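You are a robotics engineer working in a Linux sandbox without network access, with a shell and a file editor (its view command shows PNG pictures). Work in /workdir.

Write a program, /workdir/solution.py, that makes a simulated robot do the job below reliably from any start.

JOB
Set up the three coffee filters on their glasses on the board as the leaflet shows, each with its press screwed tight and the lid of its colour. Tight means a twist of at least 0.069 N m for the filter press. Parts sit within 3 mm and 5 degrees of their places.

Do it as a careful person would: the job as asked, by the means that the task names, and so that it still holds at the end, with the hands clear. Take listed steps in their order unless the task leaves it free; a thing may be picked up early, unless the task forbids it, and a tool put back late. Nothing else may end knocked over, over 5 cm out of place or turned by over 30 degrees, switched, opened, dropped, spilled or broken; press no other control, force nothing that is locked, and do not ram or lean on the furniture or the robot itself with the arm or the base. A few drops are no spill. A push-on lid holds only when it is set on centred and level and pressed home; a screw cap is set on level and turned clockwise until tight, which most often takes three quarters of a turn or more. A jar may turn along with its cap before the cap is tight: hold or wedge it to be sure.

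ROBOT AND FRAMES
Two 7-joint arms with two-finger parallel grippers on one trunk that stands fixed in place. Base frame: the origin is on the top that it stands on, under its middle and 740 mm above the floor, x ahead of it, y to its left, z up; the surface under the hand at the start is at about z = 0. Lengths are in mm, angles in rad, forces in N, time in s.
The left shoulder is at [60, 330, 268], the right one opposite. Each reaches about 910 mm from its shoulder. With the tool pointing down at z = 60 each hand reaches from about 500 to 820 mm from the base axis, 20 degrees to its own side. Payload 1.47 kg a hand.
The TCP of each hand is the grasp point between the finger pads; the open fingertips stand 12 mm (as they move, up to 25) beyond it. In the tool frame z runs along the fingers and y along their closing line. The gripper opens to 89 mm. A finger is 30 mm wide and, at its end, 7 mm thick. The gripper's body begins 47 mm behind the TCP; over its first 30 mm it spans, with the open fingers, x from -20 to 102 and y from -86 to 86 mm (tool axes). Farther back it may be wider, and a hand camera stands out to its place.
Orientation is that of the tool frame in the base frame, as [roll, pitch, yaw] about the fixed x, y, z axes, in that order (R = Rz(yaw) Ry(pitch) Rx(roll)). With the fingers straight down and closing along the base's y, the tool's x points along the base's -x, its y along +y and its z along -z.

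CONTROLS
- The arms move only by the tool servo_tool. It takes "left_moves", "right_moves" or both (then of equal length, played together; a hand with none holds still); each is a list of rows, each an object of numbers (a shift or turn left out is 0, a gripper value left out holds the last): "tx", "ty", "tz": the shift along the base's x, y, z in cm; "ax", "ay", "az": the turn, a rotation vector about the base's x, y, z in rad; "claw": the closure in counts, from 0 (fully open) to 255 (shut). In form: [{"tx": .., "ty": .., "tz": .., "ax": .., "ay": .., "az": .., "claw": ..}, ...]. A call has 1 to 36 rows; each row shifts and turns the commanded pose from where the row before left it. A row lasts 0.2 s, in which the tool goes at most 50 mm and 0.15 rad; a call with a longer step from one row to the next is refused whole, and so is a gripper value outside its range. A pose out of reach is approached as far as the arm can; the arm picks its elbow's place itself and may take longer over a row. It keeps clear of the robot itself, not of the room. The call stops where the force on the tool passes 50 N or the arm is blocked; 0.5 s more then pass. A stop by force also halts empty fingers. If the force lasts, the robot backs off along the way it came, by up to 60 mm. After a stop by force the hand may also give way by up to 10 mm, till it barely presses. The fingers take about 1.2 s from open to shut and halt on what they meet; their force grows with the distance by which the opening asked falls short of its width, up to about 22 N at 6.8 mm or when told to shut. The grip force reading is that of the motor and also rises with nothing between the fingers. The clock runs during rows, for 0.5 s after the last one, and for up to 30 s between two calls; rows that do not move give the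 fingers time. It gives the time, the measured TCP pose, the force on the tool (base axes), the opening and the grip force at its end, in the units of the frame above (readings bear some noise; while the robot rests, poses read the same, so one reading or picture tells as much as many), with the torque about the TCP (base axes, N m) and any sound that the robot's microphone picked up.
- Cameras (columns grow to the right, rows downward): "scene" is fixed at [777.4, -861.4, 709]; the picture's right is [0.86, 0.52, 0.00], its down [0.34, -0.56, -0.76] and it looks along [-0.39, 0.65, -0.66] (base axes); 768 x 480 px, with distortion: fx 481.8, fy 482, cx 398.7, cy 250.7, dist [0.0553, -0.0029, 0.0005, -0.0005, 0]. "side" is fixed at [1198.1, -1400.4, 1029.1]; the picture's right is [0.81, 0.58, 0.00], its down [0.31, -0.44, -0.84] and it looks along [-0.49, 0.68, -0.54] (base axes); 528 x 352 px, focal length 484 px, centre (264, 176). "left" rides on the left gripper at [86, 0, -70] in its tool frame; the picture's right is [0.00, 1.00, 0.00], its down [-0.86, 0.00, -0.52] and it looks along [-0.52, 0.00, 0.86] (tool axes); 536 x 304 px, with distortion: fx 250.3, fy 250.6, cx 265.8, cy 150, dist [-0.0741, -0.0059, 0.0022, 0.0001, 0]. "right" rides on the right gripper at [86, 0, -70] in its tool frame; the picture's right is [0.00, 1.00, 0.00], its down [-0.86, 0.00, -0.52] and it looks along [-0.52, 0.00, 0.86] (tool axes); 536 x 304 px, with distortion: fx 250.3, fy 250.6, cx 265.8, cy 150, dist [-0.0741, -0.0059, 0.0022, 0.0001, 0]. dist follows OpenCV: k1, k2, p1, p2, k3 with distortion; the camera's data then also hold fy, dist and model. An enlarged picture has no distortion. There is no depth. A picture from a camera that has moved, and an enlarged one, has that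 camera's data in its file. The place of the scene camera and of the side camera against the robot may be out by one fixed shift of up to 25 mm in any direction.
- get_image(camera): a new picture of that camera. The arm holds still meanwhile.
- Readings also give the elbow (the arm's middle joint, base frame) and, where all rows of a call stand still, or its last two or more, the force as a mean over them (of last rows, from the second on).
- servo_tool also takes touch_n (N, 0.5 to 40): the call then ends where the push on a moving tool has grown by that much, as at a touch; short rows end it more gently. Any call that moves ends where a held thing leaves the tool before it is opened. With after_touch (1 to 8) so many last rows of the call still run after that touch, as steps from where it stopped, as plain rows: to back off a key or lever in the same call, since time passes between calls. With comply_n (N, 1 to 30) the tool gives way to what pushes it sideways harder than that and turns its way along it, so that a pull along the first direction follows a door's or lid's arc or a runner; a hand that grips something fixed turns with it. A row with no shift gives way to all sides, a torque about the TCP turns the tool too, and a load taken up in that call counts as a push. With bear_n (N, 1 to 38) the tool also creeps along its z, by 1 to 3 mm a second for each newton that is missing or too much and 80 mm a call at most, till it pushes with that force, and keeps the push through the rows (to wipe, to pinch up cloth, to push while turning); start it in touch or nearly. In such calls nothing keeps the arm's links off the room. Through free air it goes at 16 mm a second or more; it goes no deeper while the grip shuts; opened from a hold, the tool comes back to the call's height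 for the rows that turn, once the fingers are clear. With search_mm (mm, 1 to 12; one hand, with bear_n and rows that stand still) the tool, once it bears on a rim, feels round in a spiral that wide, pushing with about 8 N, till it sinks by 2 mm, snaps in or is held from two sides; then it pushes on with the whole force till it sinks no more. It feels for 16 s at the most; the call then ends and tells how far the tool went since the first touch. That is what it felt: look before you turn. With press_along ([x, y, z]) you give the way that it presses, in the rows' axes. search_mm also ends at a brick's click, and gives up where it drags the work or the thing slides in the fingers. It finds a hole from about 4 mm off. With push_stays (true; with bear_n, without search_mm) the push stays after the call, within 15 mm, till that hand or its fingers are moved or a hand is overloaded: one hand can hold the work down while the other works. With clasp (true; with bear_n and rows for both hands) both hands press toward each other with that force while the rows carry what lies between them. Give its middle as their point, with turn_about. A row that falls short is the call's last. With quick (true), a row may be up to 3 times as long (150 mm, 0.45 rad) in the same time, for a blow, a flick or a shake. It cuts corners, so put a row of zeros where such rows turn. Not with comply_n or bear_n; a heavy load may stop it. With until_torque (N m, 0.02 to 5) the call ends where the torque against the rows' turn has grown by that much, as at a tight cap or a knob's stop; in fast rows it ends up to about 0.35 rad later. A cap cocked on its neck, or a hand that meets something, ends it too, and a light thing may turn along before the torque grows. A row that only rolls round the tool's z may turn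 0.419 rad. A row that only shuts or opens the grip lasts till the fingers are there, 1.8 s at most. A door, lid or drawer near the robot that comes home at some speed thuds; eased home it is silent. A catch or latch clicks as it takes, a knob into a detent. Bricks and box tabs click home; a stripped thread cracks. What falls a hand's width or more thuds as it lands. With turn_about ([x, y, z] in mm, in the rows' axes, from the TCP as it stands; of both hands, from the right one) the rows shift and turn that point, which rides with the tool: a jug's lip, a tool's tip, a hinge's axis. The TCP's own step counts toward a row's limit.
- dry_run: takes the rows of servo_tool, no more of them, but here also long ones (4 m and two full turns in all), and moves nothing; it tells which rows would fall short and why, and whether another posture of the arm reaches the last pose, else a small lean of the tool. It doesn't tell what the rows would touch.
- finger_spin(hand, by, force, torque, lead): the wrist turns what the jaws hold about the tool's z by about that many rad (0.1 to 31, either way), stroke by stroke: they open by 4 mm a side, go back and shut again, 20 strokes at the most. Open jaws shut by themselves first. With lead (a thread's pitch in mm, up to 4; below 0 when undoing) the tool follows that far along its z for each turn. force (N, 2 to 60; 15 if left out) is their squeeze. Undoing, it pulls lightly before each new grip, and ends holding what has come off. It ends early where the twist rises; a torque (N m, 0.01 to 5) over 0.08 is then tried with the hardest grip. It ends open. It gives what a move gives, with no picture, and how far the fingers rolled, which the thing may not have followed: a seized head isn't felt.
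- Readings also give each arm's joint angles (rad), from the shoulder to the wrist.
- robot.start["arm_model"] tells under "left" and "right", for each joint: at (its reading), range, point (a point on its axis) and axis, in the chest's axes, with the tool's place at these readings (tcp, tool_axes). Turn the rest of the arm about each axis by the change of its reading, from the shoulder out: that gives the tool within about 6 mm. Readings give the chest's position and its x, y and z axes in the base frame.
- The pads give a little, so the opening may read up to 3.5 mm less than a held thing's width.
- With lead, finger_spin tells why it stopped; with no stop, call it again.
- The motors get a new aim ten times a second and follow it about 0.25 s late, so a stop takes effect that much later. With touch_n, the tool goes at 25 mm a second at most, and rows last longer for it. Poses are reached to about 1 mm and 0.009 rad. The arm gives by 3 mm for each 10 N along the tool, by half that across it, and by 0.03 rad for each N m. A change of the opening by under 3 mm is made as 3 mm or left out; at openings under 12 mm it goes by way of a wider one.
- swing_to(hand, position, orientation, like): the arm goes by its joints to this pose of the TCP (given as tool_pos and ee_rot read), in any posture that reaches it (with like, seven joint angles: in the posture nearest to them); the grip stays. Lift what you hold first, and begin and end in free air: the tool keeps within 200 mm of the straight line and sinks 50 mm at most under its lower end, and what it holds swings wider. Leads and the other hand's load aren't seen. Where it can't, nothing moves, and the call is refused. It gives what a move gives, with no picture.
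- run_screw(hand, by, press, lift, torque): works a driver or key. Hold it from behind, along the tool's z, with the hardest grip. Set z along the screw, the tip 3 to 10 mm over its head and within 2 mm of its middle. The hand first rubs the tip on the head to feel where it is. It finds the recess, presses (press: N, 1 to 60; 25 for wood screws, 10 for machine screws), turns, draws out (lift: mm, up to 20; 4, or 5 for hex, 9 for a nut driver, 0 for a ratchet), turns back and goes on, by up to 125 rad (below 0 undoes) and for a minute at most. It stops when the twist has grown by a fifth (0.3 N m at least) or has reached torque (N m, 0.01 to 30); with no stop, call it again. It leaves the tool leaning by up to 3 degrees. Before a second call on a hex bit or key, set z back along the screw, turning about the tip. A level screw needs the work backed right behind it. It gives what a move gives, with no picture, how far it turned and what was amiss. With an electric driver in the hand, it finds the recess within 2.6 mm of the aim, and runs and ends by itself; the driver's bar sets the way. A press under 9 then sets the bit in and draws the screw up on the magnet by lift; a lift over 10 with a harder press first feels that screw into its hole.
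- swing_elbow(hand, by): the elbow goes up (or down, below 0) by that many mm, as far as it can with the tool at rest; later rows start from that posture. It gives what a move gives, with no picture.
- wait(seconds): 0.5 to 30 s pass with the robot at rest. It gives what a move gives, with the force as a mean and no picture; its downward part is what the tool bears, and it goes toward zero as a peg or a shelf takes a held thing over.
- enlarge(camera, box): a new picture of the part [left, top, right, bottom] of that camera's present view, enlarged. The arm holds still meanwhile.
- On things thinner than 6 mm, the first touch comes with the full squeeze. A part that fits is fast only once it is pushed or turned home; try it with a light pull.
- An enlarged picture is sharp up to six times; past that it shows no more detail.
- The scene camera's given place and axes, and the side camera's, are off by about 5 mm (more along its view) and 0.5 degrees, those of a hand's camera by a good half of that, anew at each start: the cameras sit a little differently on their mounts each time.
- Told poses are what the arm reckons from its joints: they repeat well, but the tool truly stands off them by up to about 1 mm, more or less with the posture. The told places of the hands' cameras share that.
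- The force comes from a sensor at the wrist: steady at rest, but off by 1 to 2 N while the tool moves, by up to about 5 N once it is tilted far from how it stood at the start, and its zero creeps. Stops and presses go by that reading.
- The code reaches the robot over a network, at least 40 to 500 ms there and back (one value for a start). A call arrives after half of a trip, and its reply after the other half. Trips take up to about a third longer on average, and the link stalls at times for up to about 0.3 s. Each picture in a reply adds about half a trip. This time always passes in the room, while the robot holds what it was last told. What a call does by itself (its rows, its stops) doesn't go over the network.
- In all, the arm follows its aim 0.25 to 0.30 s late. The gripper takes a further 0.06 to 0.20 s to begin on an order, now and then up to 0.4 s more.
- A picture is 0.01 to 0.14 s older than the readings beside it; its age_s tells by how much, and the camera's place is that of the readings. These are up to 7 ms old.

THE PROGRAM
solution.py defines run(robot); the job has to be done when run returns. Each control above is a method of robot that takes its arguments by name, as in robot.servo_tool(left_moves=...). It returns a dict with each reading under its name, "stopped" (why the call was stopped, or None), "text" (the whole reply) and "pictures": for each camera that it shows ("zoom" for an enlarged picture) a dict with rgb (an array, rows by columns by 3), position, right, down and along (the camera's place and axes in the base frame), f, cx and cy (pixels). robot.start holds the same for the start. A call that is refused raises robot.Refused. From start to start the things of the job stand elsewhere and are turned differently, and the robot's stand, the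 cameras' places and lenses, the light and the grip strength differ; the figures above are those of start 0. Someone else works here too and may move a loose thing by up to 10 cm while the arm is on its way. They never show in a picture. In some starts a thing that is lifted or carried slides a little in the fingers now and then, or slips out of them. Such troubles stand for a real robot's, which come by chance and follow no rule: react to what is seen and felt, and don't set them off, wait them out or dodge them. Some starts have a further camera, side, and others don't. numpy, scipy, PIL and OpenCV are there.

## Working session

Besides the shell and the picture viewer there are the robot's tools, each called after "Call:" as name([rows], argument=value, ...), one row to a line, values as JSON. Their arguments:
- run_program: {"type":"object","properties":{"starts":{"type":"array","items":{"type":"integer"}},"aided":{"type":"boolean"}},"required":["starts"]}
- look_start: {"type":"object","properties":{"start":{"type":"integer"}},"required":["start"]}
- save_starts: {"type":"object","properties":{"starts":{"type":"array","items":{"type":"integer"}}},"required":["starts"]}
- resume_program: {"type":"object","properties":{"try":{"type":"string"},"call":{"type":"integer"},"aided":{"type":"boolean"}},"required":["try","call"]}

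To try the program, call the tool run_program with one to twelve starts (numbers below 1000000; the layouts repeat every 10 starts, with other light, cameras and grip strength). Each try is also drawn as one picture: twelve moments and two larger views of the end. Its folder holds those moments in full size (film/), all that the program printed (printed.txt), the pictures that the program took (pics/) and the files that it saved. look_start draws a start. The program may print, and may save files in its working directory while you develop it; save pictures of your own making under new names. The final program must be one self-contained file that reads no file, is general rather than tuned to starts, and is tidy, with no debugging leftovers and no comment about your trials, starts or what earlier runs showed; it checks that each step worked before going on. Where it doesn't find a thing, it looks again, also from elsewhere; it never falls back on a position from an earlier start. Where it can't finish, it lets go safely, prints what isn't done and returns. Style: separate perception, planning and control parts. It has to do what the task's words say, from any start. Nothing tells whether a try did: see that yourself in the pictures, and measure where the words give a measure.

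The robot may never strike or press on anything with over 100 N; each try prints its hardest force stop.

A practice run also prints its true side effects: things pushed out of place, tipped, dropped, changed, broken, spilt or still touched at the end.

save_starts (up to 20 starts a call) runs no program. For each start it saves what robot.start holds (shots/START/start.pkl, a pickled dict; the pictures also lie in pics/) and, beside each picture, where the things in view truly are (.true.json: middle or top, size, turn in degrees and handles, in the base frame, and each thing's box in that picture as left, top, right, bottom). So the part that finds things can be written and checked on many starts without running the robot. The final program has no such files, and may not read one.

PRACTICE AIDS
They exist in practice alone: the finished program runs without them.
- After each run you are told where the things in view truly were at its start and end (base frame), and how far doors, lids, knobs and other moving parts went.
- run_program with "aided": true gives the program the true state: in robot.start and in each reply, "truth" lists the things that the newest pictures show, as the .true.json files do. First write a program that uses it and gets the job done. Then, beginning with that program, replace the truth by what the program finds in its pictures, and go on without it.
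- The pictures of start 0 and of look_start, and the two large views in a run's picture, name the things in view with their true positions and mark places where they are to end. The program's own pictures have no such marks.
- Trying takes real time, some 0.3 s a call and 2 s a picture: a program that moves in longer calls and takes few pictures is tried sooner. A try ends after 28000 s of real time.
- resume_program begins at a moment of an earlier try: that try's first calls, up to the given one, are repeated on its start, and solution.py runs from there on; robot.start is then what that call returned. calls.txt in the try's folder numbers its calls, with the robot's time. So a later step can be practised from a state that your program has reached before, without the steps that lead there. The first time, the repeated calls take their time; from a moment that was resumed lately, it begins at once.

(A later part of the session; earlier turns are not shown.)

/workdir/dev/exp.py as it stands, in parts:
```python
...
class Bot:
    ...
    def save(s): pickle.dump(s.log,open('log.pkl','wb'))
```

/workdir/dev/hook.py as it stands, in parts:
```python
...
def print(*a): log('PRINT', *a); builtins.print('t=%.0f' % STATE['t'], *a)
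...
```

```bash
cd /workdir && cat src/40_kin.py
```

```text
# ======================================================================================
# Planning: kinematics, obstacles, routes
# ======================================================================================

FULL_GAP = 88.9
BASE_RADIUS, BASE_TOP = 64.0, 335.0
JOINT_WEIGHTS = np.array([1.5, 1.5, 1, 1, 0.7, 0.7, 0.6])
CAMERA_IN_TOOL = np.array([86.2, 0.0, -69.5])
CAMERA_AXES = np.array([[0.0, 1.0, 0.0], [-0.856, 0.0, -0.517], [-0.517, 0.0, 0.856]])


def tool_pose_of(view):
    """Where the tool was when its camera took this view."""
    axes = view.told_axes.T @ CAMERA_AXES
    return view.told_position - axes @ CAMERA_IN_TOOL, axes


def fingertip_reach(gap):
    """How far the fingertips stand beyond the TCP at this opening."""
    return np.sqrt(55.0 ** 2 - (gap / 2 - 9.0) ** 2) - 29.9


def hand_spheres(gap):
    """Spheres (x, y, z, radius) that cover the hand, in the tool frame."""
    tip, half = fingertip_reach(gap), gap / 2
    spheres = [(0, 0, -175, 46), (86, 0, -70, 22), (66, 0, -98, 15), (46, 0, -124, 15), (-42, 0, -104, 26)]
    for side in (-1, 1):
        for x in (-11, 0, 11):
            spheres += [(x, side * (half + 3.5), tip - 5, 5), (x, side * (half + 4), tip - 15, 6),
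                        (x, side * (half + 6), tip - 27, 7)]
        spheres += [(0, side * (half + 12), tip - 42, 15), (0, side * (half + 26), tip - 60, 16),
                    (0, side * (half / 2 + 31), tip / 2 - 76, 16), (0, side * 18, -68, 22),
                    (0, side * 26, -100, 40), (0, side * 16, -132, 42)]
    return np.array(spheres, float)


def hand_height(gap, position, axes):
    """How far the hand is above the table; all but the fingers count as thicker."""
    spheres = hand_spheres(gap)
    radii = spheres[:, 3] + 6 * (spheres[:, 2] < -60)
    return (position[..., 2:] + axes[..., 2, :] @ spheres[:, :3].T - radii).min(-1)


class Arm:
    """Batched kinematics of one arm, from the model that the robot gives."""

    def __init__(self, model, chest):
        self.lower, self.upper = np.array(model["range"], float).T
        self.points = np.array(model["point"], float) + chest
        self.axes = unit(model["axis"])
        self.tcp = np.array(model["tcp"], float) + chest
        self.tool = Rotation.from_matrix(np.array(model["tool_axes"], float).T).as_matrix()
        self.points, self.axes, self.tcp, self.tool = (
            x[0] for x in self._chain(-np.array([model["at"]], float)))
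        self.shoulder = self.points[0]
        self.sense = np.sign(self.axes[0, 2])

    def _chain(self, q):
        rot, shift = np.broadcast_to(np.eye(3), (len(q), 3, 3)), np.zeros((len(q), 3))
        points, axes = [], []
        for point, axis, angle in zip(self.points, self.axes, q.T):
            points.append(rot @ point + shift)
            axes.append(rot @ axis)
            cross = np.cross(np.eye(3), axis)
            rot = rot @ (np.eye(3) + np.sin(angle)[:, None, None] * cross
                         + (1 - np.cos(angle))[:, None, None] * (cross @ cross))
            shift = points[-1] - rot @ point
        return np.stack(points, 1), np.stack(axes, 1), rot @ self.tcp + shift, rot @ self.tool

    def pose(self, q):
        _, _, position, axes = self._chain(np.atleast_2d(q))
        return (position, axes) if np.ndim(q) == 2 else (position[0], axes[0])

    def jacobian(self, q):
        """Tool speed by joint speed, in metres and rad, with the tool's pose."""
        points, axes, position, tool = self._chain(q)
        columns = np.concatenate([np.cross(axes, position[:, None] - points) / 1000, axes], 2)
        return columns.transpose(0, 2, 1), position, tool

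    def follow(self, q, position, axes, steps=4, weights=np.ones(7)):
        """The least joint motion to these poses, as the servo makes it, and whether it gets there."""
        for _ in range(steps):
            jac, at, tool = self.jacobian(q)
            miss = np.concatenate([(position - at) / 1000, turn_between(tool, axes)], 1)
            weighted = (jac * weights).transpose(0, 2, 1)
            damping = (1e-6 + 0.02 * np.sum(miss ** 2, 1))[:, None, None] * np.eye(6)
            step = (weighted @ np.linalg.solve(jac @ weighted + damping, miss[..., None]))[..., 0]
            q = q + step / np.maximum(1, np.abs(step).max(1, keepdims=True) / 0.4)
        at, tool = self.pose(q)
        there = (np.linalg.norm(position - at, axis=1) < 1) & (np.linalg.norm(turn_between(tool, axes), axis=1) < 0.01)
        return q, there

    def solve(self, position, axes, swivel=0.0):
        """Elbow-up postures for these poses; swivel is the upper arm's twist."""
        position, axes = np.atleast_2d(position), np.reshape(axes, (-1, 3, 3))
        flange = position - 247 * axes[:, :, 2] - self.shoulder
        bearing = np.arctan2(flange[:, 1], flange[:, 0])
        ahead = heading(bearing)
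        lean = np.arctan2(np.sum(axes[:, :, 2] * ahead, 1), -axes[:, 2, 2])
        out = np.hypot(flange[:, 0], flange[:, 1]) - 76 * np.cos(lean)
        up = flange[:, 2] - 76 * np.sin(lean)
        upper, fore = 297.7, 351.2
        span = np.clip(np.hypot(out, up), 140, 645)
        bend = np.arccos((span ** 2 - upper ** 2 - fore ** 2) / (2 * upper * fore))
        q = np.zeros((len(position), 7))
        q[:, 2] = swivel
        q[:, 0] = self.sense * bearing - 0.8 * q[:, 2]
        q[:, 1] = np.arctan2(out, up) - np.arctan2(fore * np.sin(bend), upper + fore * np.cos(bend)) - 0.177
        q[:, 3] = bend + 0.4
        q[:, 5] = np.pi - lean - q[:, 1] - q[:, 3]
        side = np.cross(ahead, UP)
        q[:, 6] = -self.sense * np.arctan2(np.sum(axes[:, :, 1] * ahead, 1), np.sum(axes[:, :, 1] * side, 1))
        q, _ = self.follow(q, position, axes, 8, np.array([1, 1, 0.01, 1, 1, 1, 1]))
        q, there = self.follow(q, position, axes, 6)
        q[:, 6] = wrap(q[:, 6])
        return q, there & self.within_limits(q)

    def raised(self, first, last):
        """Postures with the hand high and pointing down, for these angles of the first and last joint."""
        reach, height = np.array([[270, 400], [270, 480], [350, 330], [350, 460], [470, 400]], float).T
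        position = self.shoulder * FLAT + np.column_stack([reach, 0 * reach, height])
        plain, found = self.solve(position, tool_axes(0 * reach, 0))
        q = np.repeat(plain[found][None], len(first), 0)
        q[..., 0], q[..., 6] = first[:, None], np.reshape(last, (-1, 1))
        return q.reshape(-1, 7)

    def within_limits(self, q):
        inside = np.all((q > self.lower + 0.1) & (q < self.upper - 0.1), -1)
        return inside & (q[..., 3] > 0.62)

    def agility(self, q):
        """The smallest singular value of the Jacobian: near zero the servo cannot follow."""
        return np.linalg.svd(self.jacobian(q)[0], compute_uv=False)[:, -1]

    def spheres(self, q, tool_spheres):
        """Centres and radii of the links' spheres, and those of the hand's."""
        points, _, position, axes = self._chain(q)
        shoulder, upper, elbow, wrist, flange = (points[:, i] for i in (1, 2, 3, 5, 6))
        links = [(shoulder + (upper - shoulder) * 0.3, 80), (shoulder + (upper - shoulder) * 0.65, 65),
                 (elbow, 85), (elbow + (wrist - elbow) * 0.25, 90), (elbow + (wrist - elbow) * 0.5, 70),
                 (elbow + (wrist - elbow) * 0.75, 70), (wrist, 75), (flange - 85 * axes[:, :, 2], 58),
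                 (flange - 35 * axes[:, :, 2], 50)]
        hand = position[:, None] + tool_spheres[:, :3] @ axes.transpose(0, 2, 1)
        return ((np.stack([c for c, _ in links], 1), np.array([r for _, r in links], float)),
                (hand, tool_spheres[:, 3]))

    def bulk(self, q):
        """Centres and radii of a few spheres that cover the whole arm."""
        links, hand = self.spheres(q, np.array([[15.0, 0, -25, 95], [15, 0, -95, 100]]))
        return np.concatenate([links[0], hand[0]], 1), np.concatenate([links[1], hand[1]])


def _outside(*excess):
    """Signed distance to a body, given how far a point is beyond each of its pairs of faces."""
    return np.sqrt(sum(np.maximum(e, 0) ** 2 for e in excess)) + np.minimum(np.maximum.reduce(excess), 0)


def upright_cylinder(centre, radius, top):
    return lambda p: _outside(np.hypot(p[..., 0] - centre[0], p[..., 1] - centre[1]) - radius, p[..., 2] - top)


def box(centre, yaw, half):
    axes = turn(UP * yaw)
    return lambda p: _outside(*np.moveaxis(np.abs((p - centre) @ axes) - half, -1, 0))


def capsule(start, end, radius):
    start, along = np.array(start, float), np.array(end, float) - start

    def distance(p):
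        share = np.clip((p - start) @ along / (along @ along + 1e-9), 0, 1)
        return np.linalg.norm(p - start - share[..., None] * along, axis=-1) - radius
    return distance


def half_space(point, normal):
    return lambda p: (p - point) @ normal


def intersection(*bodies):
    return lambda p: np.maximum.reduce([body(p) for body in bodies])


def widened(body, margin):
    return lambda p: body(p) - margin


def balls(centres, radii):
    def distance(p):
        squared = np.sum(p ** 2, -1)[..., None] - 2 * p @ centres.T + np.sum(centres ** 2, -1)
        return (np.sqrt(np.maximum(squared, 0)) - radii).min(-1)
    return distance


def distance_to(bodies, points):
    return np.minimum.reduce([body(points) for body in bodies])


MAST = [upright_cylinder((0, 0), 51, 44), upright_cylinder((0, 0), 40, 90),
        box(np.array([-26.0, 0, 91]), 0.0, np.array([96, 28, 13])),
        capsule((-3, 0, 100), (-165, 0, 710), 22), capsule((-165, 0, 750), (-130, 0, 860), 70)]


class Space:
    """What one arm, with what its hand holds, has to keep clear of."""

    def __init__(self, arm, bodies, gap=FULL_GAP, load=None):
        self.arm, self.bodies = arm, bodies
        self.tool = hand_spheres(gap) if load is None else np.vstack([hand_spheres(gap), load])
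        self.own_base = upright_cylinder(arm.shoulder, BASE_RADIUS + 14, BASE_TOP)

    def clearance(self, q):
        """The least distance of the hand to anything; the links count as 10 mm thicker."""
        (links, link_radii), (hand, hand_radii) = self.arm.spheres(q, self.tool)
        centres, radii = np.concatenate([links, hand], 1), np.concatenate([link_radii + 10, hand_radii])
        nearest = (distance_to(self.bodies, centres[:, 1:]) - radii[1:]).min(1)
        own = (self.own_base(centres[:, 6:]) - radii[6:]).min(1)
        folded = np.linalg.norm(centres[:, 6:, None] - links[:, None, :2], axis=-1) - radii[6:, None] - 55
        return np.minimum.reduce([nearest, own, folded.min((1, 2))])

    def hand_clearance(self, position, axes):
        centres = position[:, None] + self.tool[:, :3] @ axes.transpose(0, 2, 1)
        return (distance_to(self.bodies, centres) - self.tool[:, 3]).min(1)

    def slide(self, q, shift, spacing=15.0):
        """Moves the tool in a straight line as the servo would: end postures and least clearance."""
        position, axes = self.arm.pose(q)
        count = int(np.ceil(np.linalg.norm(shift, axis=-1).max() / spacing))
        least = self.clearance(q)
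        for share in np.arange(1, count + 1) / max(count, 1):
            q, there = self.arm.follow(q, position + share * shift, axes, 2)
            least = np.where(there & self.arm.within_limits(q), np.minimum(least, self.clearance(q)), -99.0)
        return q, least

    def route(self, start, goal):
        """Postures that lead from start to goal on straight joint paths, or None."""
        ends = np.array([start, goal])
        return self._over_stones(ends, self._test(ends, 25.0)) or self._through_trees(ends, self._test(ends, 14.0))

    def _test(self, ends, margin):
        """Tells which postures keep this margin; near the ends, which may be tight, less will do."""
        end_room = np.minimum(self.clearance(ends) - 2, margin)
        end_places = self.arm.pose(ends)[0]

        def free(q):
            away = np.linalg.norm(self.arm.pose(q)[0][:, None] - end_places, axis=-1)
            return self.clearance(q) >= np.minimum((end_room + 0.15 * away).min(1), margin)
        return free

    def _passable(self, start, goal, free):
        """The robot swings only where the tool keeps near the straight line."""
        path = np.linspace(start, goal, int(np.abs(goal - start).max() / 0.03) + 3)
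        places = self.arm.pose(path)[0]
        chord = capsule(places[0], places[-1], 0)(places).max()
        sag = min(places[0, 2], places[-1, 2]) - places[:, 2].min()
        return chord < 170 and sag < 35 and free(path).all()

    def _over_stones(self, ends, free):
        """The shortest way through a few plain postures."""
        if self._passable(*ends, free):
            return [ends[1]]
        stones = self._stepping_stones(*ends)
        nodes = np.vstack([ends, stones[free(stones)]])
        cost = cdist(nodes * JOINT_WEIGHTS, nodes * JOINT_WEIGHTS) + 0.4
        queue, done = [(0.0, 0.0, [0])], set()
        for _ in range(1500):
            if not queue:
                break
            _, spent, path = heapq.heappop(queue)
            if path[-1] in done or (len(path) > 1 and not self._passable(nodes[path[-2]], nodes[path[-1]], free)):
                continue
            if path[-1] == 1:
                return list(nodes[path[1:]])
            done.add(path[-1])
            for i in set(range(len(nodes))) - done:
                so_far = spent + cost[path[-1], i]
                heapq.heappush(queue, (so_far + (cost[i, 1] if i != 1 else 0), so_far, path + [i]))
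        return None

    def _through_trees(self, ends, free):
        """For tight corners: random trees grow from both ends till they meet."""
        random = np.random.default_rng(0)
        low, high = ends.min(0) - 0.9, ends.max(0) + 0.9
        nodes, parents, tree = ends, np.array([-1, -1]), np.array([0, 1])
        for turn_number in range(400):
            own, others = np.nonzero(tree == turn_number % 2)[0], np.nonzero(tree != turn_number % 2)[0]
            aims = random.choice(others[-40:], 12)
            targets = np.vstack([nodes[aims], random.uniform(low, high, (24, 7))])
            nearest = own[cdist(targets * JOINT_WEIGHTS, nodes[own] * JOINT_WEIGHTS).argmin(1)]
            steps = targets - nodes[nearest]
            lengths = np.abs(steps).max(1, keepdims=True)
            steps /= np.maximum(lengths / 0.35, 1)
            paths = nodes[nearest, None] + np.linspace(0.1, 1, 10)[:, None] * steps[:, None]
            able = free(paths.reshape(-1, 7)).reshape(-1, 10) & self.arm.within_limits(paths)
            reached = np.cumprod(able, 1).sum(1)
            for i in np.nonzero((reached[:12] == 10) & (lengths[:12, 0] <= 0.35))[0]:
                branches = [[nearest[i]], [aims[i]]]
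                for branch in branches:
                    while parents[branch[-1]] >= 0:
                        branch.append(parents[branch[-1]])
                first, second = sorted(branches, key=lambda branch: branch[-1])
                return self._shortened(nodes[first[::-1] + second], free)
            grown = np.nonzero(reached > 2)[0]
            nodes = np.vstack([nodes, paths[grown, reached[grown] - 1]])
            parents, tree = np.append(parents, nearest[grown]), np.append(tree, tree[nearest[grown]])
        return None

    def _shortened(self, path, free):
        way, here = [], 0
        while here < len(path) - 1:
            farther = range(len(path) - 1, here, -1)
            here = next((i for i in farther if self._passable(path[here], path[i], free)), here + 1)
            way.append(path[here])
        return way

    def _stepping_stones(self, start, goal):
        """Postures over and beside the way from start to goal."""
        between = np.linspace(start, goal, 5)
        position, axes = self.arm.pose(between)
        outward = unit((position - self.arm.shoulder) * FLAT)
        stones = [between[1:-1], self.arm.raised(between[:, 0], between[:, 6])]
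        for lift in (0, 50, 110, 190, 290):
            for out in (0, -90, 90):
                q, there = self.arm.follow(between, position + lift * UP + out * outward, axes, 12)
                if lift or out:
                    stones.append(q[there & self.arm.within_limits(q)])
        return np.vstack(stones)
```

```bash
cd /workdir && sed -n 395,470p runs/053_start1004/calls.txt | cut -c1-170; cat dev/hook.py
```

```text
395 630.1 s servo_tool
396 631.4 s servo_tool
397 632.4 s servo_tool
398 635.7 s servo_tool
399 637.8 s servo_tool
400 639.2 s servo_tool
401 640.1 s servo_tool
402 641.5 s servo_tool
403 642.4 s servo_tool
404 643.5 s servo_tool
405 644.4 s servo_tool
406 646.5 s servo_tool
407 647.9 s servo_tool
408 649.2 s servo_tool
409 650.6 s servo_tool
410 651.9 s servo_tool
411 653.3 s servo_tool
412 654.3 s servo_tool
413 655.3 s servo_tool
414 656.4 s servo_tool
415 656.6 s enlarge
416 659.1 s swing_to
417 660.4 s wait
418 661.9 s servo_tool
419 665.2 s swing_to
420 667.1 s swing_to
421 668.3 s wait
422 668.6 s get_image
423 670.0 s servo_tool
424 670.2 s enlarge
425 671.6 s servo_tool
426 674.5 s servo_tool
427 675.9 s servo_tool
428 677.3 s servo_tool
429 679.3 s swing_to
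430 680.5 s wait
431 680.7 s enlarge
432 681.0 s enlarge
433 681.4 s enlarge
434 686.6 s swing_to
435 687.8 s wait
436 688.1 s enlarge
437 688.4 s enlarge
438 688.8 s enlarge
439 708.9 s servo_tool
440 710.9 s swing_to
441 713.0 s swing_to
442 716.9 s swing_to
443 718.6 s swing_to
444 719.8 s wait
445 720.0 s get_image
446 724.3 s swing_to
447 725.5 s wait
448 725.7 s get_image
449 729.5 s swing_to
450 730.7 s wait
451 730.9 s get_image
452 735.0 s swing_to
453 736.2 s wait
454 736.4 s enlarge
455 739.1 s swing_to
456 741.5 s swing_to
457 742.6 s wait
458 742.9 s enlarge
459 754.6 s swing_to
460 755.8 s wait
461 758.0 s swing_to
462 759.2 s wait
463 759.4 s enlarge
464 759.8 s enlarge
465 760.1 s enlarge
466 762.4 s swing_to
467 763.6 s wait
468 763.9 s enlarge
469 764.2 s enlarge
470 764.6 s enlarge


# ---- development logging ----
import builtins, pickle, time, traceback, sys
np.set_printoptions(precision=1, suppress=True, linewidth=220)
OUT = open('out.txt', 'w'); LOG = []; STATE = {'t': 0, 'truth': [], 'n': 0}; FITS = []; T0 = time.process_time()
def log(*a): builtins.print('%3d %5.1f' % (STATE['n'], STATE['t']), *a, file=OUT, flush=True)
def print(*a): log('PRINT', *a); builtins.print('t=%.0f' % STATE['t'], *a)
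_call = Hand.call
def call(self, control, **k):
    STATE['n'] += 1
    try: r = _call(self, control, **k)
    except Trouble as e: log('REFUSED', e, k, self.posture.round(2).tolist()); raise
    STATE['t'] = r.get('time_s', STATE['t'])
    if 'truth' in r and control in ('get_image', 'enlarge'): STATE['truth'] = r['truth']
    LOG.append((self.side, control, k, {a: b for a, b in r.items() if a != 'pictures'}))
    if control in ('servo_tool', 'swing_to'):
        extra = [l for l in r['text'].split('\n') if not l.startswith(('left', 'right', 'chest', 'time_s', 'stopped'))]
        log('  ', self.side[0], control[:5], {a: b for a, b in k.items() if a.endswith(('_n', 'torque'))} or '', self.position, 'F', self.reading('ft_force'), 'Tz %.2f' % self.reading('wrist_torque')[2], 'gap', self.gap, (r['stopped'] or '')[:110], extra or '')
    return r
Hand.call = call
def true_of(thing):
    c = [t for t in STATE['truth'] if t['name'].endswith(thing.shape.name)]
    if not c: return ''
    t = min(c, key=lambda t: np.linalg.norm(np.array(t['centre']) - thing.middle))
    return 'err %s tilt %s' % (thing.middle - t['centre'], t['tilt'])
_fit = fit
def fit(views, thing, shifts, tilts=(), pivot=None, grain=1.0):
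    f, m = _fit(views, thing, shifts, tilts, pivot, grain); view = views[0]
    if len(views) > 1 or STATE.get('quiet'): return f, m
    if thing.shape is not RING or view.lens[0] == 0: log('fit', 'HELD' if tilts else '', thing, 'moved', f.foot - thing.foot, 'tilt %.1f' % np.degrees(np.arccos(min(1, f.axis[2]))), 'match %.2f' % m, true_of(f))
    FITS.append(dict(n=STATE['n'], view={a: b for a, b in vars(view).items() if a not in ('rgb', 'light', 'paint', 'edge_fields')} | {'mount_error': view.mount_error.copy()}, shape=thing.shape.name, foot=thing.foot, axis=thing.axis, found=(f.foot, f.axis), match=m, shifts=shifts, tilts=tilts, pivot=pivot, truth=STATE['truth']))
    return f, m
_cal = calibrate
def calibrate(views, rings):
    r = _cal(views, rings); e = views[0].mount_error
    log('calib', e[:3], np.degrees(e[3:]).round(2).tolist(), r and [x.foot[:2] for x in r], [t['centre'] for t in STATE['truth'] if 'board' in t['name']]); return r
calibrate_ = calibrate
def wrap_method(cls, name, after=None):
    f = getattr(cls, name)
    def g(self, *a, **k):
        log('>>', name, *[x for x in a if isinstance(x, (str, Thing))], 'cpu %.0f' % (time.process_time() - T0))
        r = f(self, *a, **k)
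        if after: after(self, r, *a)
        return r
    setattr(cls, name, g)
wrap_method(Survey, 'find_leaflet', lambda s, r: log(r, s.world.leaflet))
wrap_method(Survey, 'find_board'); wrap_method(Survey, 'calibrate'); wrap_method(Survey, 'explore')
wrap_method(Survey, 'find_parts', lambda s, r, *a: log('parts', [(str(t), t.foot[:2].round().tolist()) for t in s.world.loose]))
wrap_method(Job, 'transfer'); wrap_method(Job, 'put'); wrap_method(Job, 'screw'); wrap_method(Job, 'let_go')
_see = see_hold
def see_hold(view, hold, doubt):
    STATE['quiet'] = True; r = _see(view, hold, doubt); STATE['quiet'] = False
    if r:
        p, a = tool_pose_of(view); th = r.thing(p, a); d = r.foot - hold.foot
        log('SLID' if np.abs(d[::2]).max() > 0.05 and sys._getframe(1).f_code.co_name != 'take' else 'held', hold.shape.name, d, '%.1f' % np.degrees(r.tilt - hold.tilt), 'm %.2f' % _fit([view], th, [(a[:, 1], 0)])[1], true_of(th))
    return r
wrap_method(Job, 'take', lambda s, r, pick, rests: log('took', pick.part, pick.side, 'tilt %.0f merit %.0f' % (np.degrees(pick.hold.tilt), pick.merit)))
wrap_method(Job, 'relocate'); wrap_method(Job, 'set_down'); wrap_method(Survey, 'review_stations')
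IDENT = []; _ident = identify; _sits = sits
def bare(v): return {a: b for a, b in vars(v).items() if a not in ('light', 'paint', 'edge_fields')} | {'mount_error': v.mount_error.copy()}
def pack(t): return (t.shape.name, t.colour, t.foot, t.axis)
def identify(views, kinds, near, known, level=None):
    STATE['quiet'] = True; r = _ident(views, kinds, near, known, level); m = r and _fit(views, r, [(UP, 0)])[1]; STATE['quiet'] = False
    log('IDENT', [c + ' ' + s.name for s, c in kinds], near, level, '->', r and '%s lean %.0f brg %.0f at %s m %.2f ev %.0f %s' % (r, np.degrees(r.lean), np.degrees(r.bearing), r.middle, m, evidence(views, r, known), true_of(r)))
    IDENT.append((STATE['n'], [bare(v) for v in views], [(s.name, c) for s, c in kinds], near, level, STATE['truth'], [pack(t) for t in known])); pickle.dump(IDENT, open('ident.pkl', 'wb')); return r
def sits(views, thing, known):
    STATE['quiet'] = True; r = _sits(views, thing, known); f, m = free_fit(views, thing, (1.5, 1.0)); STATE['quiet'] = False
    log('SITS', thing, bool(r), f.middle - thing.middle, 'lean %.1f m %.2f ev %.0f' % (np.degrees(f.lean), m, evidence(views, f, known)), true_of(thing)); return r
_parts = Chart.parts
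def parts(self, least=0.3):
    r = _parts(self, least); log('chart', ' | '.join('%s %d,%d %.2f/%.1f' % (t, *t.foot[:2], s, l) for t, s, l in r if s > 0.4)); return r
Chart.parts = parts
_run = run
def run(robot):
    try: _run(robot)
    except BaseException: log(traceback.format_exc()); raise
    finally:
        log('end cpu %.0f' % (time.process_time() - T0)); pickle.dump((LOG, FITS), open('log.pkl', 'wb'))
```

```bash
cd /workdir && cat dev/mc.py; ls dev; cat src/60_hand.py
```

```text
exec(open('dev/lib.py').read())
def layout(seed):
    rng=np.random.default_rng(seed); n=seed%10; st=start(n); arms={h:Arm(st['arm_model'][h],np.array([0,0,268.])) for h in HANDS}
    table=table_outline([View(p) for m in(n,n+10) for p in start(m)['pictures'].values()])
    w=true_world(layout_truth(n),table,np.zeros((1,3)))
    M=np.array([1,rng.choice([1,-1]),1.]); d=np.append(rng.uniform(-35,35,2),0)
    w.table=w.table*M+d
    w.leaflet=Leaflet(w.leaflet.foot*M+d,w.leaflet.yaw if M[1]>0 else np.pi-w.leaflet.yaw)
    c=w.stations[1].ring.foot*M+d+np.append(rng.uniform(-25,25,2),0); y=np.arctan2(*((w.stations[2].ring.foot-w.stations[0].ring.foot)*M)[1::-1])+rng.uniform(-.2,.2)
    for k,s in zip((-1,0,1),w.stations): s.ring.foot=c+k*95*heading(y)
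    parts,w.loose=w.loose,[]
    for p in parts:
        f=p.foot*M+d
        for i in range(3000):
            p.foot=f+np.append(rng.uniform(-1,1,2)*(50+i/20),0); r=min(np.linalg.norm((p.foot-a.shoulder)[:2]) for a in arms.values())
            if 165<r<865 and np.linalg.norm(p.foot)>105 and distance_to(w.board()+w.leaflet_stand(),p.foot+5*UP)>p.shape.radius+25 and all(np.linalg.norm(p.foot-o.foot)>p.shape.radius+o.shape.radius+30 for o in w.loose) and within(w.table,p.foot[None],30)[0]: break
        w.loose.append(p)
    return st,arms,w
def dry(seed):
    st,arms,w=layout(seed); P=Planner(w,arms); notes=[]; t0=time.time(); least=99
    q={h:np.array(st[h+'_joint angles']) for h in HANDS}; q={h:P.rest(h,q[h]) for h in HANDS}; busy='left'
    w.unknown_below=85
    for h in HANDS:
        n=[len(P.viewpoints(h,q[other(h)],w.stations[1].ring.top[None],dd,np.radians([0,31,55]))[0]) for dd in(210,300)]
        if min(n)<5: notes.append(f'views {h} {n}')
    w.unknown_below=0
    for shape in STEPS:
        tries=0
        while todo:=[s for s in w.stations if not s.holds(shape)]:
            rests={h:P.rest(h,q[h]) for h in HANDS}
            rem=lambda t:-min(np.linalg.norm(t.foot-a.shoulder) for a in arms.values())
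            parts=sorted([p for p in w.loose if p.shape is shape],key=rem)
            moves=[(p,s) for s in sorted(todo,key=lambda s:rem(s.ring)) for p in parts if p.kind in s.wanted()]
            r=P.transfer(moves,q,rests,busy)
            if not r:
                tries+=1; near=lambda t:min(np.linalg.norm(t.middle-p.middle) for p in parts)
                pick=tries<6 and next((k for p in parts+sorted((p for p in w.loose if 0<near(p)<110),key=near) if (k:=P.relocation(p,q,rests))),None)
                if not pick: notes.append(f'FAIL {shape.name} {[p.foot[:2].round().tolist() for p in parts]} tries {tries}'); print(seed,notes,flush=True); return
                lay=P.lay(pick.side,pick.lifted,rests[other(pick.side)],pick.hold,[pick.part]); notes.append(f'move {pick.part.shape.name}'); pick.part.foot=lay.spot; q[pick.side]=lay.posture; q[other(pick.side)]=rests[other(pick.side)]; busy=pick.side; continue
            pick,s=r; side=busy=pick.side; oq=rests[other(side)]; least=min(least,pick.merit)
            if travel(q[other(side)],oq)>.03 and P.space(other(side),q[side]).route(q[other(side)],oq) is None: notes.append('NOREST')
            q[other(side)]=oq; w.loose.remove(pick.part)
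            pl=P.place(side,pick.lifted,oq,pick.hold,s); least=min(least,pl.merit); q[side]=pl.posture; s.set_on(pick.part.kind)
            if shape is PRESS:
                rests={h:P.rest(h,q[h]) for h in HANDS}; tr=[P.turning(h,q[h],rests[other(h)],s) for h in HANDS]; st_=max(t[2] if t else 0 for t in tr)
                if st_<2: notes.append(f'stroke {st_:.1f}')
                s.tight=True
    print(seed,'ok least %.0f t %.0f'%(least,time.time()-t0),notes,flush=True)
for n in range(int(sys.argv[1]),int(sys.argv[2])): dry(n)
aimerr.py
am3.py
base.py
brief.sh
cam0.py
col.py
drift.py
dry.py
e1.py
e2.py
e3.py
e4.py
e5.py
e6.py
e7.py
e8.py
e9.py
ed.py
exp.py
fallen.py
feas.py
follow.py
hook.py
kin0.py
layouts.py
lib.py
map.py
mc.py
moved.py
offs.py
puterr.py
ringerr.py
screwlog.py
showfit.py
solution_053.py
swings.py
tight.py
why.py
why2.py
x_board.py
x_corner.py
x_drop.py
x_slip.py
x_tight.py
# ======================================================================================
# Control: one arm with its gripper and camera
# ======================================================================================

class Trouble(Exception):
    """A step did not work out as planned."""


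class Hand:
    MOST_ROWS = 36
    SAG_DOWN, SAG_OUT, SAG_LEAN = 0.7, 0.17, 0.0008     # mm and rad for each newton of a downward push

    def __init__(self, robot, side, readings):
        self.robot, self.side, self.readings = robot, side, readings
        self.arm = Arm(robot.start["arm_model"][side], np.array(robot.start["chest position"], float))
        self.mount_error = np.zeros(6)
        self.lens = robot.start["pictures"][side]
        self.aim, self.aim_axes = self.position, self.axes      # the commanded pose, which rows start from

    def reading(self, name):
        return np.array(self.readings[f"{self.side}_{name}"], float)

    @property
    def posture(self):
        return self.reading("joint angles")

    @property
    def position(self):
        return self.reading("tool_pos")

    @property
    def axes(self):
        return Rotation.from_euler("xyz", self.reading("ee_rot")).as_matrix()

    @property
    def gap(self):
        return float(self.reading("finger_gap"))

    def call(self, control, **arguments):
        try:
            reply = getattr(self.robot, control)(**arguments)
        except self.robot.Refused as refusal:
            raise Trouble(f"{control} was refused: {refusal}") from None
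        self.readings.update(reply)
        return reply

    def servo(self, rows, **options):
        """Plays rows, each a shift and a turn. Returns why the arm stopped early, or None."""
        moves = [dict(zip(("tx", "ty", "tz", "ax", "ay", "az"), map(float, (*shift / 10, *rotation))))
                 for shift, rotation in rows]
        for first in range(0, len(moves), self.MOST_ROWS):
            chunk = {f"{self.side}_moves": moves[first:first + self.MOST_ROWS]}
            if stopped := self.call("servo_tool", **chunk, **options)["stopped"]:
                break
        for shift, rotation in rows:
            self.aim, self.aim_axes = self.aim + shift, turn(rotation) @ self.aim_axes
        self.review_aim()
        return stopped

    def review_aim(self):
        """The reading scatters about the commanded pose; it is trusted only where the two clearly part."""
        off = self.position - self.aim
        self.aim = self.aim + np.where(np.abs(off) > 1.8, off, 0)
        if np.linalg.norm(turn_between(self.aim_axes, self.axes)) > 0.02:
            self.aim_axes = self.axes

    def rows_to(self, position, axes, speed):
        shift = position - self.aim
        rotation = np.zeros(3) if axes is None else turn_between(self.aim_axes, axes)
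        count = int(max(np.linalg.norm(shift) / (0.2 * speed), np.linalg.norm(rotation) / 0.1)) + 1
        return [(shift / count, rotation / count)] * count

    def glide(self, position, axes=None, speed=100):
        """Goes straight to a pose through free air."""
        stopped = self.servo(self.rows_to(position, axes, speed))
        if stopped or np.linalg.norm(position - self.position) > 6:
            raise Trouble(f"the {self.side} hand did not arrive: {stopped or 'out of reach'}")

    def back_off(self):
        """Draws back along the fingers and upward, as far as that is easy."""
        self.servo(self.rows_to(self.position + 30 * (UP - self.axes[:, 2]), None, 60), touch_n=8)

    def rise(self, height):
        """Goes straight up to this height, as far as that is easy."""
        if self.position[2] < height:
            self.servo(self.rows_to(self.position * FLAT + height * UP, None, 100))

    def feel(self, position, force, speed):
        """Goes straight toward a point. Returns whether it touched something on the way."""
        stopped = self.servo(self.rows_to(position, None, speed), touch_n=force)
        if stopped and "as much as was asked" not in stopped:
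            raise Trouble(f"the {self.side} hand was stopped: {stopped}")
        return bool(stopped)

    def swing(self, route):
        """Goes by straight joint paths through these postures, and comes to rest."""
        for posture in route:
            self.swing_to(posture)
        if route:
            self.call("wait", seconds=0.5)
            self.review_aim()

    def swing_to(self, posture, splits=3):
        """A stretch that the robot refuses as a whole is done in halves."""
        position, axes = self.arm.pose(posture)
        try:
            stopped = self.call("swing_to", hand=self.side, position=position.tolist(), like=posture.tolist(),
                                orientation=Rotation.from_matrix(axes).as_euler("xyz").tolist())["stopped"]
        except Trouble:
            if travel(self.posture, posture) < 0.2:
                return self.glide(position, axes)
            if not splits:
                raise
            self.swing_to((self.posture + posture) / 2, splits - 1)
            return self.swing_to(posture, splits - 1)
        self.aim, self.aim_axes = (self.position, self.axes) if stopped else (position, axes)
        if stopped:
            raise Trouble(f"the {self.side} arm was stopped: {stopped}")

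    def set_gap(self, gap):
        gap = min(gap, FULL_GAP)
        if abs(gap - self.gap) > 2:
            self.call("servo_tool", **{f"{self.side}_moves": [{"claw": round(255 * (1 - gap / FULL_GAP))}]})

    def picture(self):
        return View(self.call("get_image", camera=self.side)["pictures"][self.side], self.mount_error)

    def close_up(self, points):
        """An enlarged picture of these points."""
        right, down, along = CAMERA_AXES @ self.axes.T
        whole = View({**self.lens, "position": self.position + self.axes @ CAMERA_IN_TOOL,
                      "right": right, "down": down, "along": along}, self.mount_error)
        pixels = np.clip(whole.project(points), 0, whole.size)
        low, high = pixels.min(0), pixels.max(0)
        if min(high - low) < 16:
            return self.picture()
        reply = self.call("enlarge", camera=self.side, box=[int(x) for x in (*low, *high)])
        return View(reply["pictures"]["zoom"], self.mount_error)

    def fingers(self):
        """The hand's body as far as its own camera may see it."""
        spheres = hand_spheres(self.gap)
        spheres = spheres[(spheres[:, 0] < 40) & (spheres[:, 2] > -90)]
        return balls(self.position + spheres[:, :3] @ self.axes.T, spheres[:, 3])

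    def press_and_turn(self, point, force, angle, step, torque):
        """From a light touch at this point, presses down, turns clockwise and eases off again.

        Returns how far it turned and whether the twist grew by this torque. The arm sags and leans
        outward under the push, so the push grows in stages and the tool is steered back each time.
        """
        still, steered, righted = np.zeros((3, 3))
        inward = unit((self.arm.shoulder - point) * FLAT)
        stages = int(np.ceil(force / 9))
        for stage in range(1, stages + 1 + (stages > 1)):
            more = (stage <= stages) * force / stages * inward
            shift = (point - self.position) * FLAT + self.SAG_OUT * more
            rotation = (stages > 1) * np.cross(self.axes[:, 2], self.SAG_LEAN * more - UP)
            self.servo([(shift / 2, rotation / 2)] * 2 + [(still, still)], bear_n=force * min(stage / stages, 1))
            steered, righted = steered + shift, righted + rotation
        before, count = self.axes, int(np.ceil(angle / step))
        stopped = self.servo([(still, -angle / count * turn(righted) @ UP)] * count, bear_n=force, until_torque=torque)
        if stopped and "torque" not in stopped:
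            raise Trouble(f"the {self.side} hand was stopped: {stopped}")
        turned = (0.3 - turn_between(before, self.axes)[2]) % (2 * np.pi) - 0.3
        if not stopped:
            self.servo([((self.SAG_DOWN * force * UP - steered) / 3, -righted / 3)] * 3)
        return turned, bool(stopped)

    def roll_back(self, position, angle):
        count = int(abs(angle) / 0.4) + 1
        self.glide(position)
        self.servo([(np.zeros(3), angle / count * UP)] * count)
```

```bash
cd /workdir && cat src/70_cell.py
```

```text
# ======================================================================================
# Control: both arms in the room
# ======================================================================================

class Team:
    """Moves the hands among the known things and takes their pictures."""

    def __init__(self, robot):
        readings = dict(robot.start)
        self.hands = {side: Hand(robot, side, readings) for side in HANDS}
        self.busy = HANDS[0]
        filled = []
        for hand in self.hands.values():
            centres, radii = hand.arm.bulk(hand.posture[None])
            filled.append(centres[0, :, None] + radii[:, None, None] * heading(np.arange(12) * np.pi / 6))
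        table = table_outline([View(picture) for picture in robot.start["pictures"].values()])
        self.world = World(table, np.reshape(filled, (-1, 3)))
        self.planner = Planner(self.world, {side: hand.arm for side, hand in self.hands.items()})

    def partner(self, hand):
        return self.hands[other(hand.side)]

    def postures(self):
        return {side: hand.posture for side, hand in self.hands.items()}

    def rests(self):
        return {side: self.planner.rest(side, hand.posture) for side, hand in self.hands.items()}

    def route(self, hand, posture, hold=None):
        space = self.planner.space(hand.side, self.partner(hand).posture, hand.gap, hold)
        return [] if travel(hand.posture, posture) < 0.03 else space.route(hand.posture, posture)

    def go(self, hand, posture, hold=None):
        route = self.route(hand, posture, hold)
        if route is None:
            raise Trouble(f"the {hand.side} arm has no free way")
        hand.swing(route)

    def engage(self, side, rests):
        """Gives the table to this hand."""
        self.busy = side
        self.go(self.hands[other(side)], rests[other(side)])
        return self.hands[side]

    def picture(self, hand):
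        """A wide view in which all but the table and its loose things is masked."""
        view = hand.picture()
        view.shade([hand.fingers(), upright_cylinder(hand.arm.shoulder, BASE_RADIUS, BASE_TOP), *MAST,
                    *self.planner.other_arm(hand.side, self.partner(hand).posture)])
        return view

    def close_up(self, hand, thing, behind=(), held=None, margin=1.35):
        """An enlarged view of a thing, in which what may hide it is masked."""
        view = hand.close_up(thing.middle + margin * (skin(thing) - thing.middle))
        near = [another for another in self.world.things() if another is not thing and another not in behind
                and apart(another, thing) < 160]
        bodies = [hand.fingers(), *MAST, *(body for another in near for body in solid(another))]
        if held:
            heights = np.linspace(0, held.shape.height, 9)
            bodies.append(balls(held.at(heights), held.shape.radius_at(np.clip(heights, 1, heights[-1] - 1))))
        view.shade(bodies)
        return view


class Survey:
    """Finds the leaflet, the board and the parts with the hands' cameras."""
    TILTS = np.radians([10, 31, 52])

    def __init__(self, team):
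        self.team, self.world = team, team.world
        self.views = []             # wide views that have not been charted yet
        self.calibrated = set()

    def face(self, hands, targets, distance, gain, tilts=TILTS):
        """Takes one of these hands to the reachable viewpoint that gain(cameras, axes, side) rates best."""
        options = []
        for hand in hands:
            q, cameras, axes = self.team.planner.viewpoints(
                hand.side, self.team.partner(hand).posture, np.atleast_2d(targets), distance, tilts)
            if len(q):
                merits = gain(cameras, axes, hand.side) - 0.08 * travel(hand.posture, q) - 0.1 * np.abs(q[:, 2])
                options += [(merit, hand, posture) for merit, posture in zip(merits, q)]
        for _, hand, posture in sorted(options, key=lambda option: -option[0])[:8]:
            if (route := self.team.route(hand, posture)) is not None:
                hand.set_gap(FULL_GAP)
                hand.swing(route)
                return hand
        return None

    def look(self, *viewpoint):
        """A wide view from such a viewpoint, or None."""
        if hand := self.face(*viewpoint):
            self.views.append(self.team.picture(hand))
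        return hand and self.views[-1]

    def close_ups(self, points, behind):
        """For each of these points, close views from two sides. behind holds for each the things not to mask."""
        centre, rays, sides, views = np.mean(points, 0), [], [], []

        def gain(cameras, _, side):
            ray = unit(cameras - centre)
            novelty = np.min([np.linalg.norm(ray - earlier, axis=1) for earlier in rays] + [np.full(len(ray), 0.8)], 0)
            return 3 * novelty - 2 * np.abs(ray[:, 2] - 0.85) + 0.4 * (side in sides)

        for distance in (240, 240, 330, 330):
            if len(views) < 2 and (hand := self.face(self.team.hands.values(), centre, distance + 20 * len(points),
                                                     gain, np.radians([-10, 5, 31, 55]))):
                views.append([self.team.close_up(hand, Thing.about(GLASS, "", point, UP), things, margin=2.0)
                              for point, things in zip(points, behind)])
                rays.append(unit(views[-1][0].position - centre))
                sides.append(hand.side)
        return list(zip(*views))

    def explore(self, ground, need):
        """Looks at those points of the table that need it most, and lowers their need."""
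        def shown(cameras, axes):
            local = (ground - cameras[:, None]) @ axes.transpose(0, 2, 1)
            x, y = local[..., 0] / local[..., 2], local[..., 1] / local[..., 2]
            near = np.linalg.norm(ground - cameras[:, None], axis=-1) < 1.5 * cameras[:, None, 2]
            return (np.abs(x) < 0.85) & (y > -0.52) & (y < 0.25) & near & (local[..., 2] > 0)

        def gain(cameras, axes, side):
            worth = shown(cameras, axes) * need
            merit, partner = worth.sum(1) / 3, self.team.hands[other(side)]
            for i in np.argsort(-merit)[:40]:
                seen = np.nonzero(worth[i])[0]
                merit[i] = need[seen] @ self.team.planner.in_sight(side, partner.posture, cameras[i], ground[seen])
            return merit / np.sort(need)[-250:].sum() * 3

        targets, left = [], need.copy()
        for _ in range(8):
            targets.append(ground[np.argmax(left)])
            left *= np.linalg.norm(ground - targets[-1], axis=1) > 130
        view = self.look(self.team.hands.values(), np.array(targets), 300 + max(self.world.unknown_below, 120), gain)
        need *= np.where(shown(view.position[None], view.axes[None])[0] & view.sees(ground), 0.3, 0.9) if view else (
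            np.where(left > 0, 1, 0.3))
        return view

    def locate(self, pattern, facing, accept):
        """A pattern's pose, from a view of its own. facing(pose) gives the point to aim at and its normal."""
        ground = self.world.table_points(20)
        need, tried, guesses = np.ones(len(ground)), [], []
        for attempt in range(9):
            scene = View(self.team.hands[self.team.busy].call("get_image", camera="scene")["pictures"]["scene"])
            finds = [pattern.find(views, self.world.table) for views in ([scene], self.views[-8:]) if views]
            scores = [score * 0.8 ** sum(np.linalg.norm(pose - old) < 50 for old in guesses) for pose, score in finds]
            if max(scores) < 0.6 * pattern.good_score or attempt % 3 == 2:
                self.explore(ground, need)
                continue
            guesses.append(finds[np.argmax(scores)][0])
            point, normal = facing(guesses[-1])

            def gain(cameras, axes, _):
                return -axes[:, 2] @ normal - sum(np.linalg.norm(cameras - place, axis=1) < 120 for place in tried)

            view = self.look(self.team.hands.values(), point, 400, gain, np.radians([-30, -10, 10, 31, 52]))
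            if view:
                tried.append(view.position)
                pose, score = pattern.find([view], self.world.table)
                if score > pattern.good_score and (result := accept(view, pose)):
                    return result
        raise Trouble("the leaflet or the board was not found")

    def find_leaflet(self):
        """Returns the colours that the leaflet shows, from its left to its right."""
        def facing(pose):
            leaflet = Leaflet(pose * FLAT, pose[2])
            return leaflet.at(40, 110), leaflet.normal

        def accept(view, pose):
            leaflet = Leaflet(pose * FLAT, pose[2])
            colours = read_colours(view, leaflet)
            return colours and (leaflet, colours)

        self.world.leaflet, colours = self.locate(LEAFLET_PATTERN, facing, accept)
        self.world.unknown_below = GLASS.height + 10
        for view in self.views:
            view.shade(self.world.tall_bodies())
        return colours

    def find_row(self, tops):
        """These three things, one of each station, where they now are on the board."""
        def accept(view, pose):
            along = RING_SPACING * heading(pose[2]) * np.sign(np.cos(pose[2] - self.world.leaflet.yaw))
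            found = [measure(view, replace(top, foot=pose * FLAT + i * along + top.foot * UP), 12)
                     for i, top in zip((-1, 0, 1), tops)]
            return all(found) and found

        return self.locate(BOARD_PATTERN, lambda pose: (pose * FLAT + RING.seat * UP, UP), accept)

    def find_board(self):
        colours = self.find_leaflet()
        rings = self.find_row([Thing(RING, "gold", RING.seat * UP)] * 3)
        self.world.stations = [Station([ring], colour) for ring, colour in zip(rings, colours)]

    def follow_board(self):
        """Looks whether the board has been moved; if so, all that stands on it has gone along."""
        tops, shifts = [station.socket for station in self.world.stations], np.zeros((3, 3))
        self.world.unknown_below = max(GLASS.height, *(thing.top[2] for thing in self.world.things())) + 10
        with suppress(Trouble):
            shifts = np.array([found.foot - top.foot for top, found in zip(tops, self.find_row(tops))])
        self.world.unknown_below = GLASS.height + 10
        moved = np.median(np.linalg.norm(shifts, axis=1)) > 4
        for station, shift in zip(self.world.stations, moved * shifts):
            station.shift(shift)
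        return moved

    def calibrate(self, side):
        """Mends one camera's place from views of the rings that differ as much as they can."""
        hand, views = self.team.engage(side, self.team.rests()), []
        rings = self.world.rings()

        def gain(_cameras, axes, _side):
            novelty = [np.linalg.norm(turn_between(view.axes, axes), axis=1) for view in views]
            return np.min(novelty + [np.full(len(axes), 1.4)], 0)

        for distance in (300, 210, 210, 300, 210, 260, 260, 350, 350):
            views += filter(None, [self.look([hand], rings[1].top, distance, gain, np.radians([0, 31, 55]))])
            if len(views) >= 5 and (found := calibrate(views, rings)):
                for ring, seen in zip(rings, found):
                    ring.foot = (ring.foot + seen.foot) / 2 if self.calibrated else seen.foot
                return self.calibrated.add(side)
        raise Trouble(f"the {side} camera could not be calibrated on the board")

    def mask(self, view):
        stacks = [body for station in self.world.stations for thing in station.stack for body in solid(thing)]
        view.shade(self.world.tall_bodies() + self.world.board() + stacks)
        return view

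    def find_parts(self, fallen):
        """Looks over the table till every part that is not yet in place has been seen well.

        If parts may have fallen, each that turns up in a new place is examined.
        """
        world = self.world
        perched = world.perched()
        known = [(part, part) for part in world.loose if part not in perched]
        lying = {kind for station in world.stations for kind in station.wanted() if fallen and kind[1] == "pale"}
        ground, chart = world.table_points(20), Chart(world.table, world.level, world.rings(), lying)
        need = 0.02 + np.exp(-np.sum((ground - world.stations[1].ring.foot) ** 2, 1) / 450 ** 2)
        world.unknown_below = GLASS.height + 10
        for _ in range(18):
            while self.views:
                chart.add(self.mask(self.views.pop()))
            need = np.minimum(need, 0.3 ** chart.looks_at(ground))
            world.loose, unexamined = list(perched), []
            for sign, score, looks in chart.parts():
                results = [part for spot, part in known if explains(spot, sign)]
                if score < 0.5 or looks < 1.4:
                    if looks < 2.5 and sign.kind in world.missing():
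                        need[np.argmin(np.linalg.norm(ground - sign.foot, axis=1))] += 30 * score ** 2
                elif fallen and not results:
                    unexamined.append(sign)
                elif (part := results[-1] if fallen else sign) and part.kind in world.missing():
                    world.loose += [part] * (not any(coincide(part, listed) for listed in world.loose))
            missing = world.missing()
            if not missing:
                break
            if sign := next((sign for sign in unexamined if any(sign.colour == colour for _, colour in missing)), None):
                known.append((sign, self.examine(sign.middle, [kind for kind in KINDS if kind[1] == sign.colour])))
            else:
                self.explore(ground, need)
        world.unknown_below = 0

    def examine(self, near, kinds):
        """The part of one of these kinds, not yet known, that rests near this point; or None."""
        known = [thing for thing in self.world.things() if np.linalg.norm((thing.middle - near) * FLAT) < 90]
        for views in self.close_ups([near], [()]):
            return identify(views, kinds, near, known, self.world.level(near))
        return None

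    def station_views(self):
        stations = self.world.stations
        views = self.close_ups([station.socket.top for station in stations],
                               [station.stack + self.world.perched() for station in stations])
        if not views:
            raise Trouble("the board cannot be seen")
        return views

    def review_stations(self):
        """Makes sure of what stands on each ring, and notes the parts that have landed there."""
        stations, perched, views = self.world.stations, self.world.perched(), self.station_views()
        matches = [slide_fit(its_views, station.socket, 3)[1] for station, its_views in zip(stations, views)]
        if min(matches) < GOOD_MATCH and self.follow_board():
            views = self.station_views()
            for station, its_views in zip(stations, views):
                station.shift(slide_fit(its_views, station.socket, 14)[0].foot - station.socket.foot)
        self.world.loose = [part for part in self.world.loose if part not in perched]
        for station, its_views in zip(stations, views):
            while not self.finds_part_on(station, its_views) and (doubted := self.doubted(station, its_views)):
                station.take_off(doubted)

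    def finds_part_on(self, station, views):
        """Looks for a missing part on top of this station, and notes it as seated or as loose."""
        kinds, known = list(self.world.missing()), [slide_fit(views, thing, 3)[0] for thing in station.stack]
        for kind in station.wanted()[:1]:
            if kind in kinds and sits(views, Thing(*kind, station.seat(kind[0])), known):
                station.set_on(kind)
                return True
        if stray := kinds and identify(views, kinds, station.socket.top + 14 * UP, known):
            self.world.loose.append(stray)
        return bool(stray)

    @staticmethod
    def doubted(station, views):
        """The top part of this station, unless it is seen to sit well."""
        top = station.top
        known = [slide_fit(views, thing, 3)[0] for thing in station.stack if thing is not top]
        return None if top is station.ring or sits(views, top, known) else top

    def unchanged(self, hand):
        """Whether a fresh view from this hand shows the loose things where they are believed to be."""
        chart = Chart(self.world.table, self.world.level, self.world.rings())
        chart.add(self.mask(self.team.picture(hand)))
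        signs, standing = chart.parts(0.2), [part for part in self.world.loose if part.standing and part.level < 5]
        for sign, score, _ in signs:
            if score > 0.6 and all(apart(sign, part) > (16 if part in standing else 45) for part in self.world.loose):
                return False
        return all(chart.looks_at(part.foot) < 0.9 or any(overlap(sign, part) for sign, _, _ in signs)
                   for part in standing)
```

```bash
cd /workdir && python - <<'E'
from PIL import Image, ImageDraw
import glob,os
fs=[f for f in sorted(glob.glob('runs/053_start1004/pics/*.png')) if 335<=int(os.path.basename(f)[:3])<=470]
print([os.path.basename(f) for f in fs])
W=300;H=200
n=len(fs);cols=6
im=Image.new('RGB',(W*cols,H*((n+cols-1)//cols)))
for i,f in enumerate(fs):
    a=Image.open(f).convert('RGB');a.thumbnail((W,H));d=ImageDraw.Draw(a);d.text((2,2),os.path.basename(f),fill=(255,255,0));im.paste(a,(i%cols*W,i//cols*H))
im.save('/tmp/sheet1004.png');print(im.size)
E
```

```text
['337_left.png', '339_zoom.png', '342_zoom.png', '344_zoom.png', '352_zoom.png', '353_zoom.png', '354_zoom.png', '357_zoom.png', '358_zoom.png', '359_zoom.png', '363_left.png', '366_left.png', '369_left.png', '372_zoom.png', '375_zoom.png', '379_zoom.png', '382_zoom.png', '390_left.png', '392_zoom.png', '395_zoom.png', '398_zoom.png', '404_zoom.png', '405_zoom.png', '417_zoom.png', '462_zoom.png', '469_left.png']
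(1800, 1000)
```

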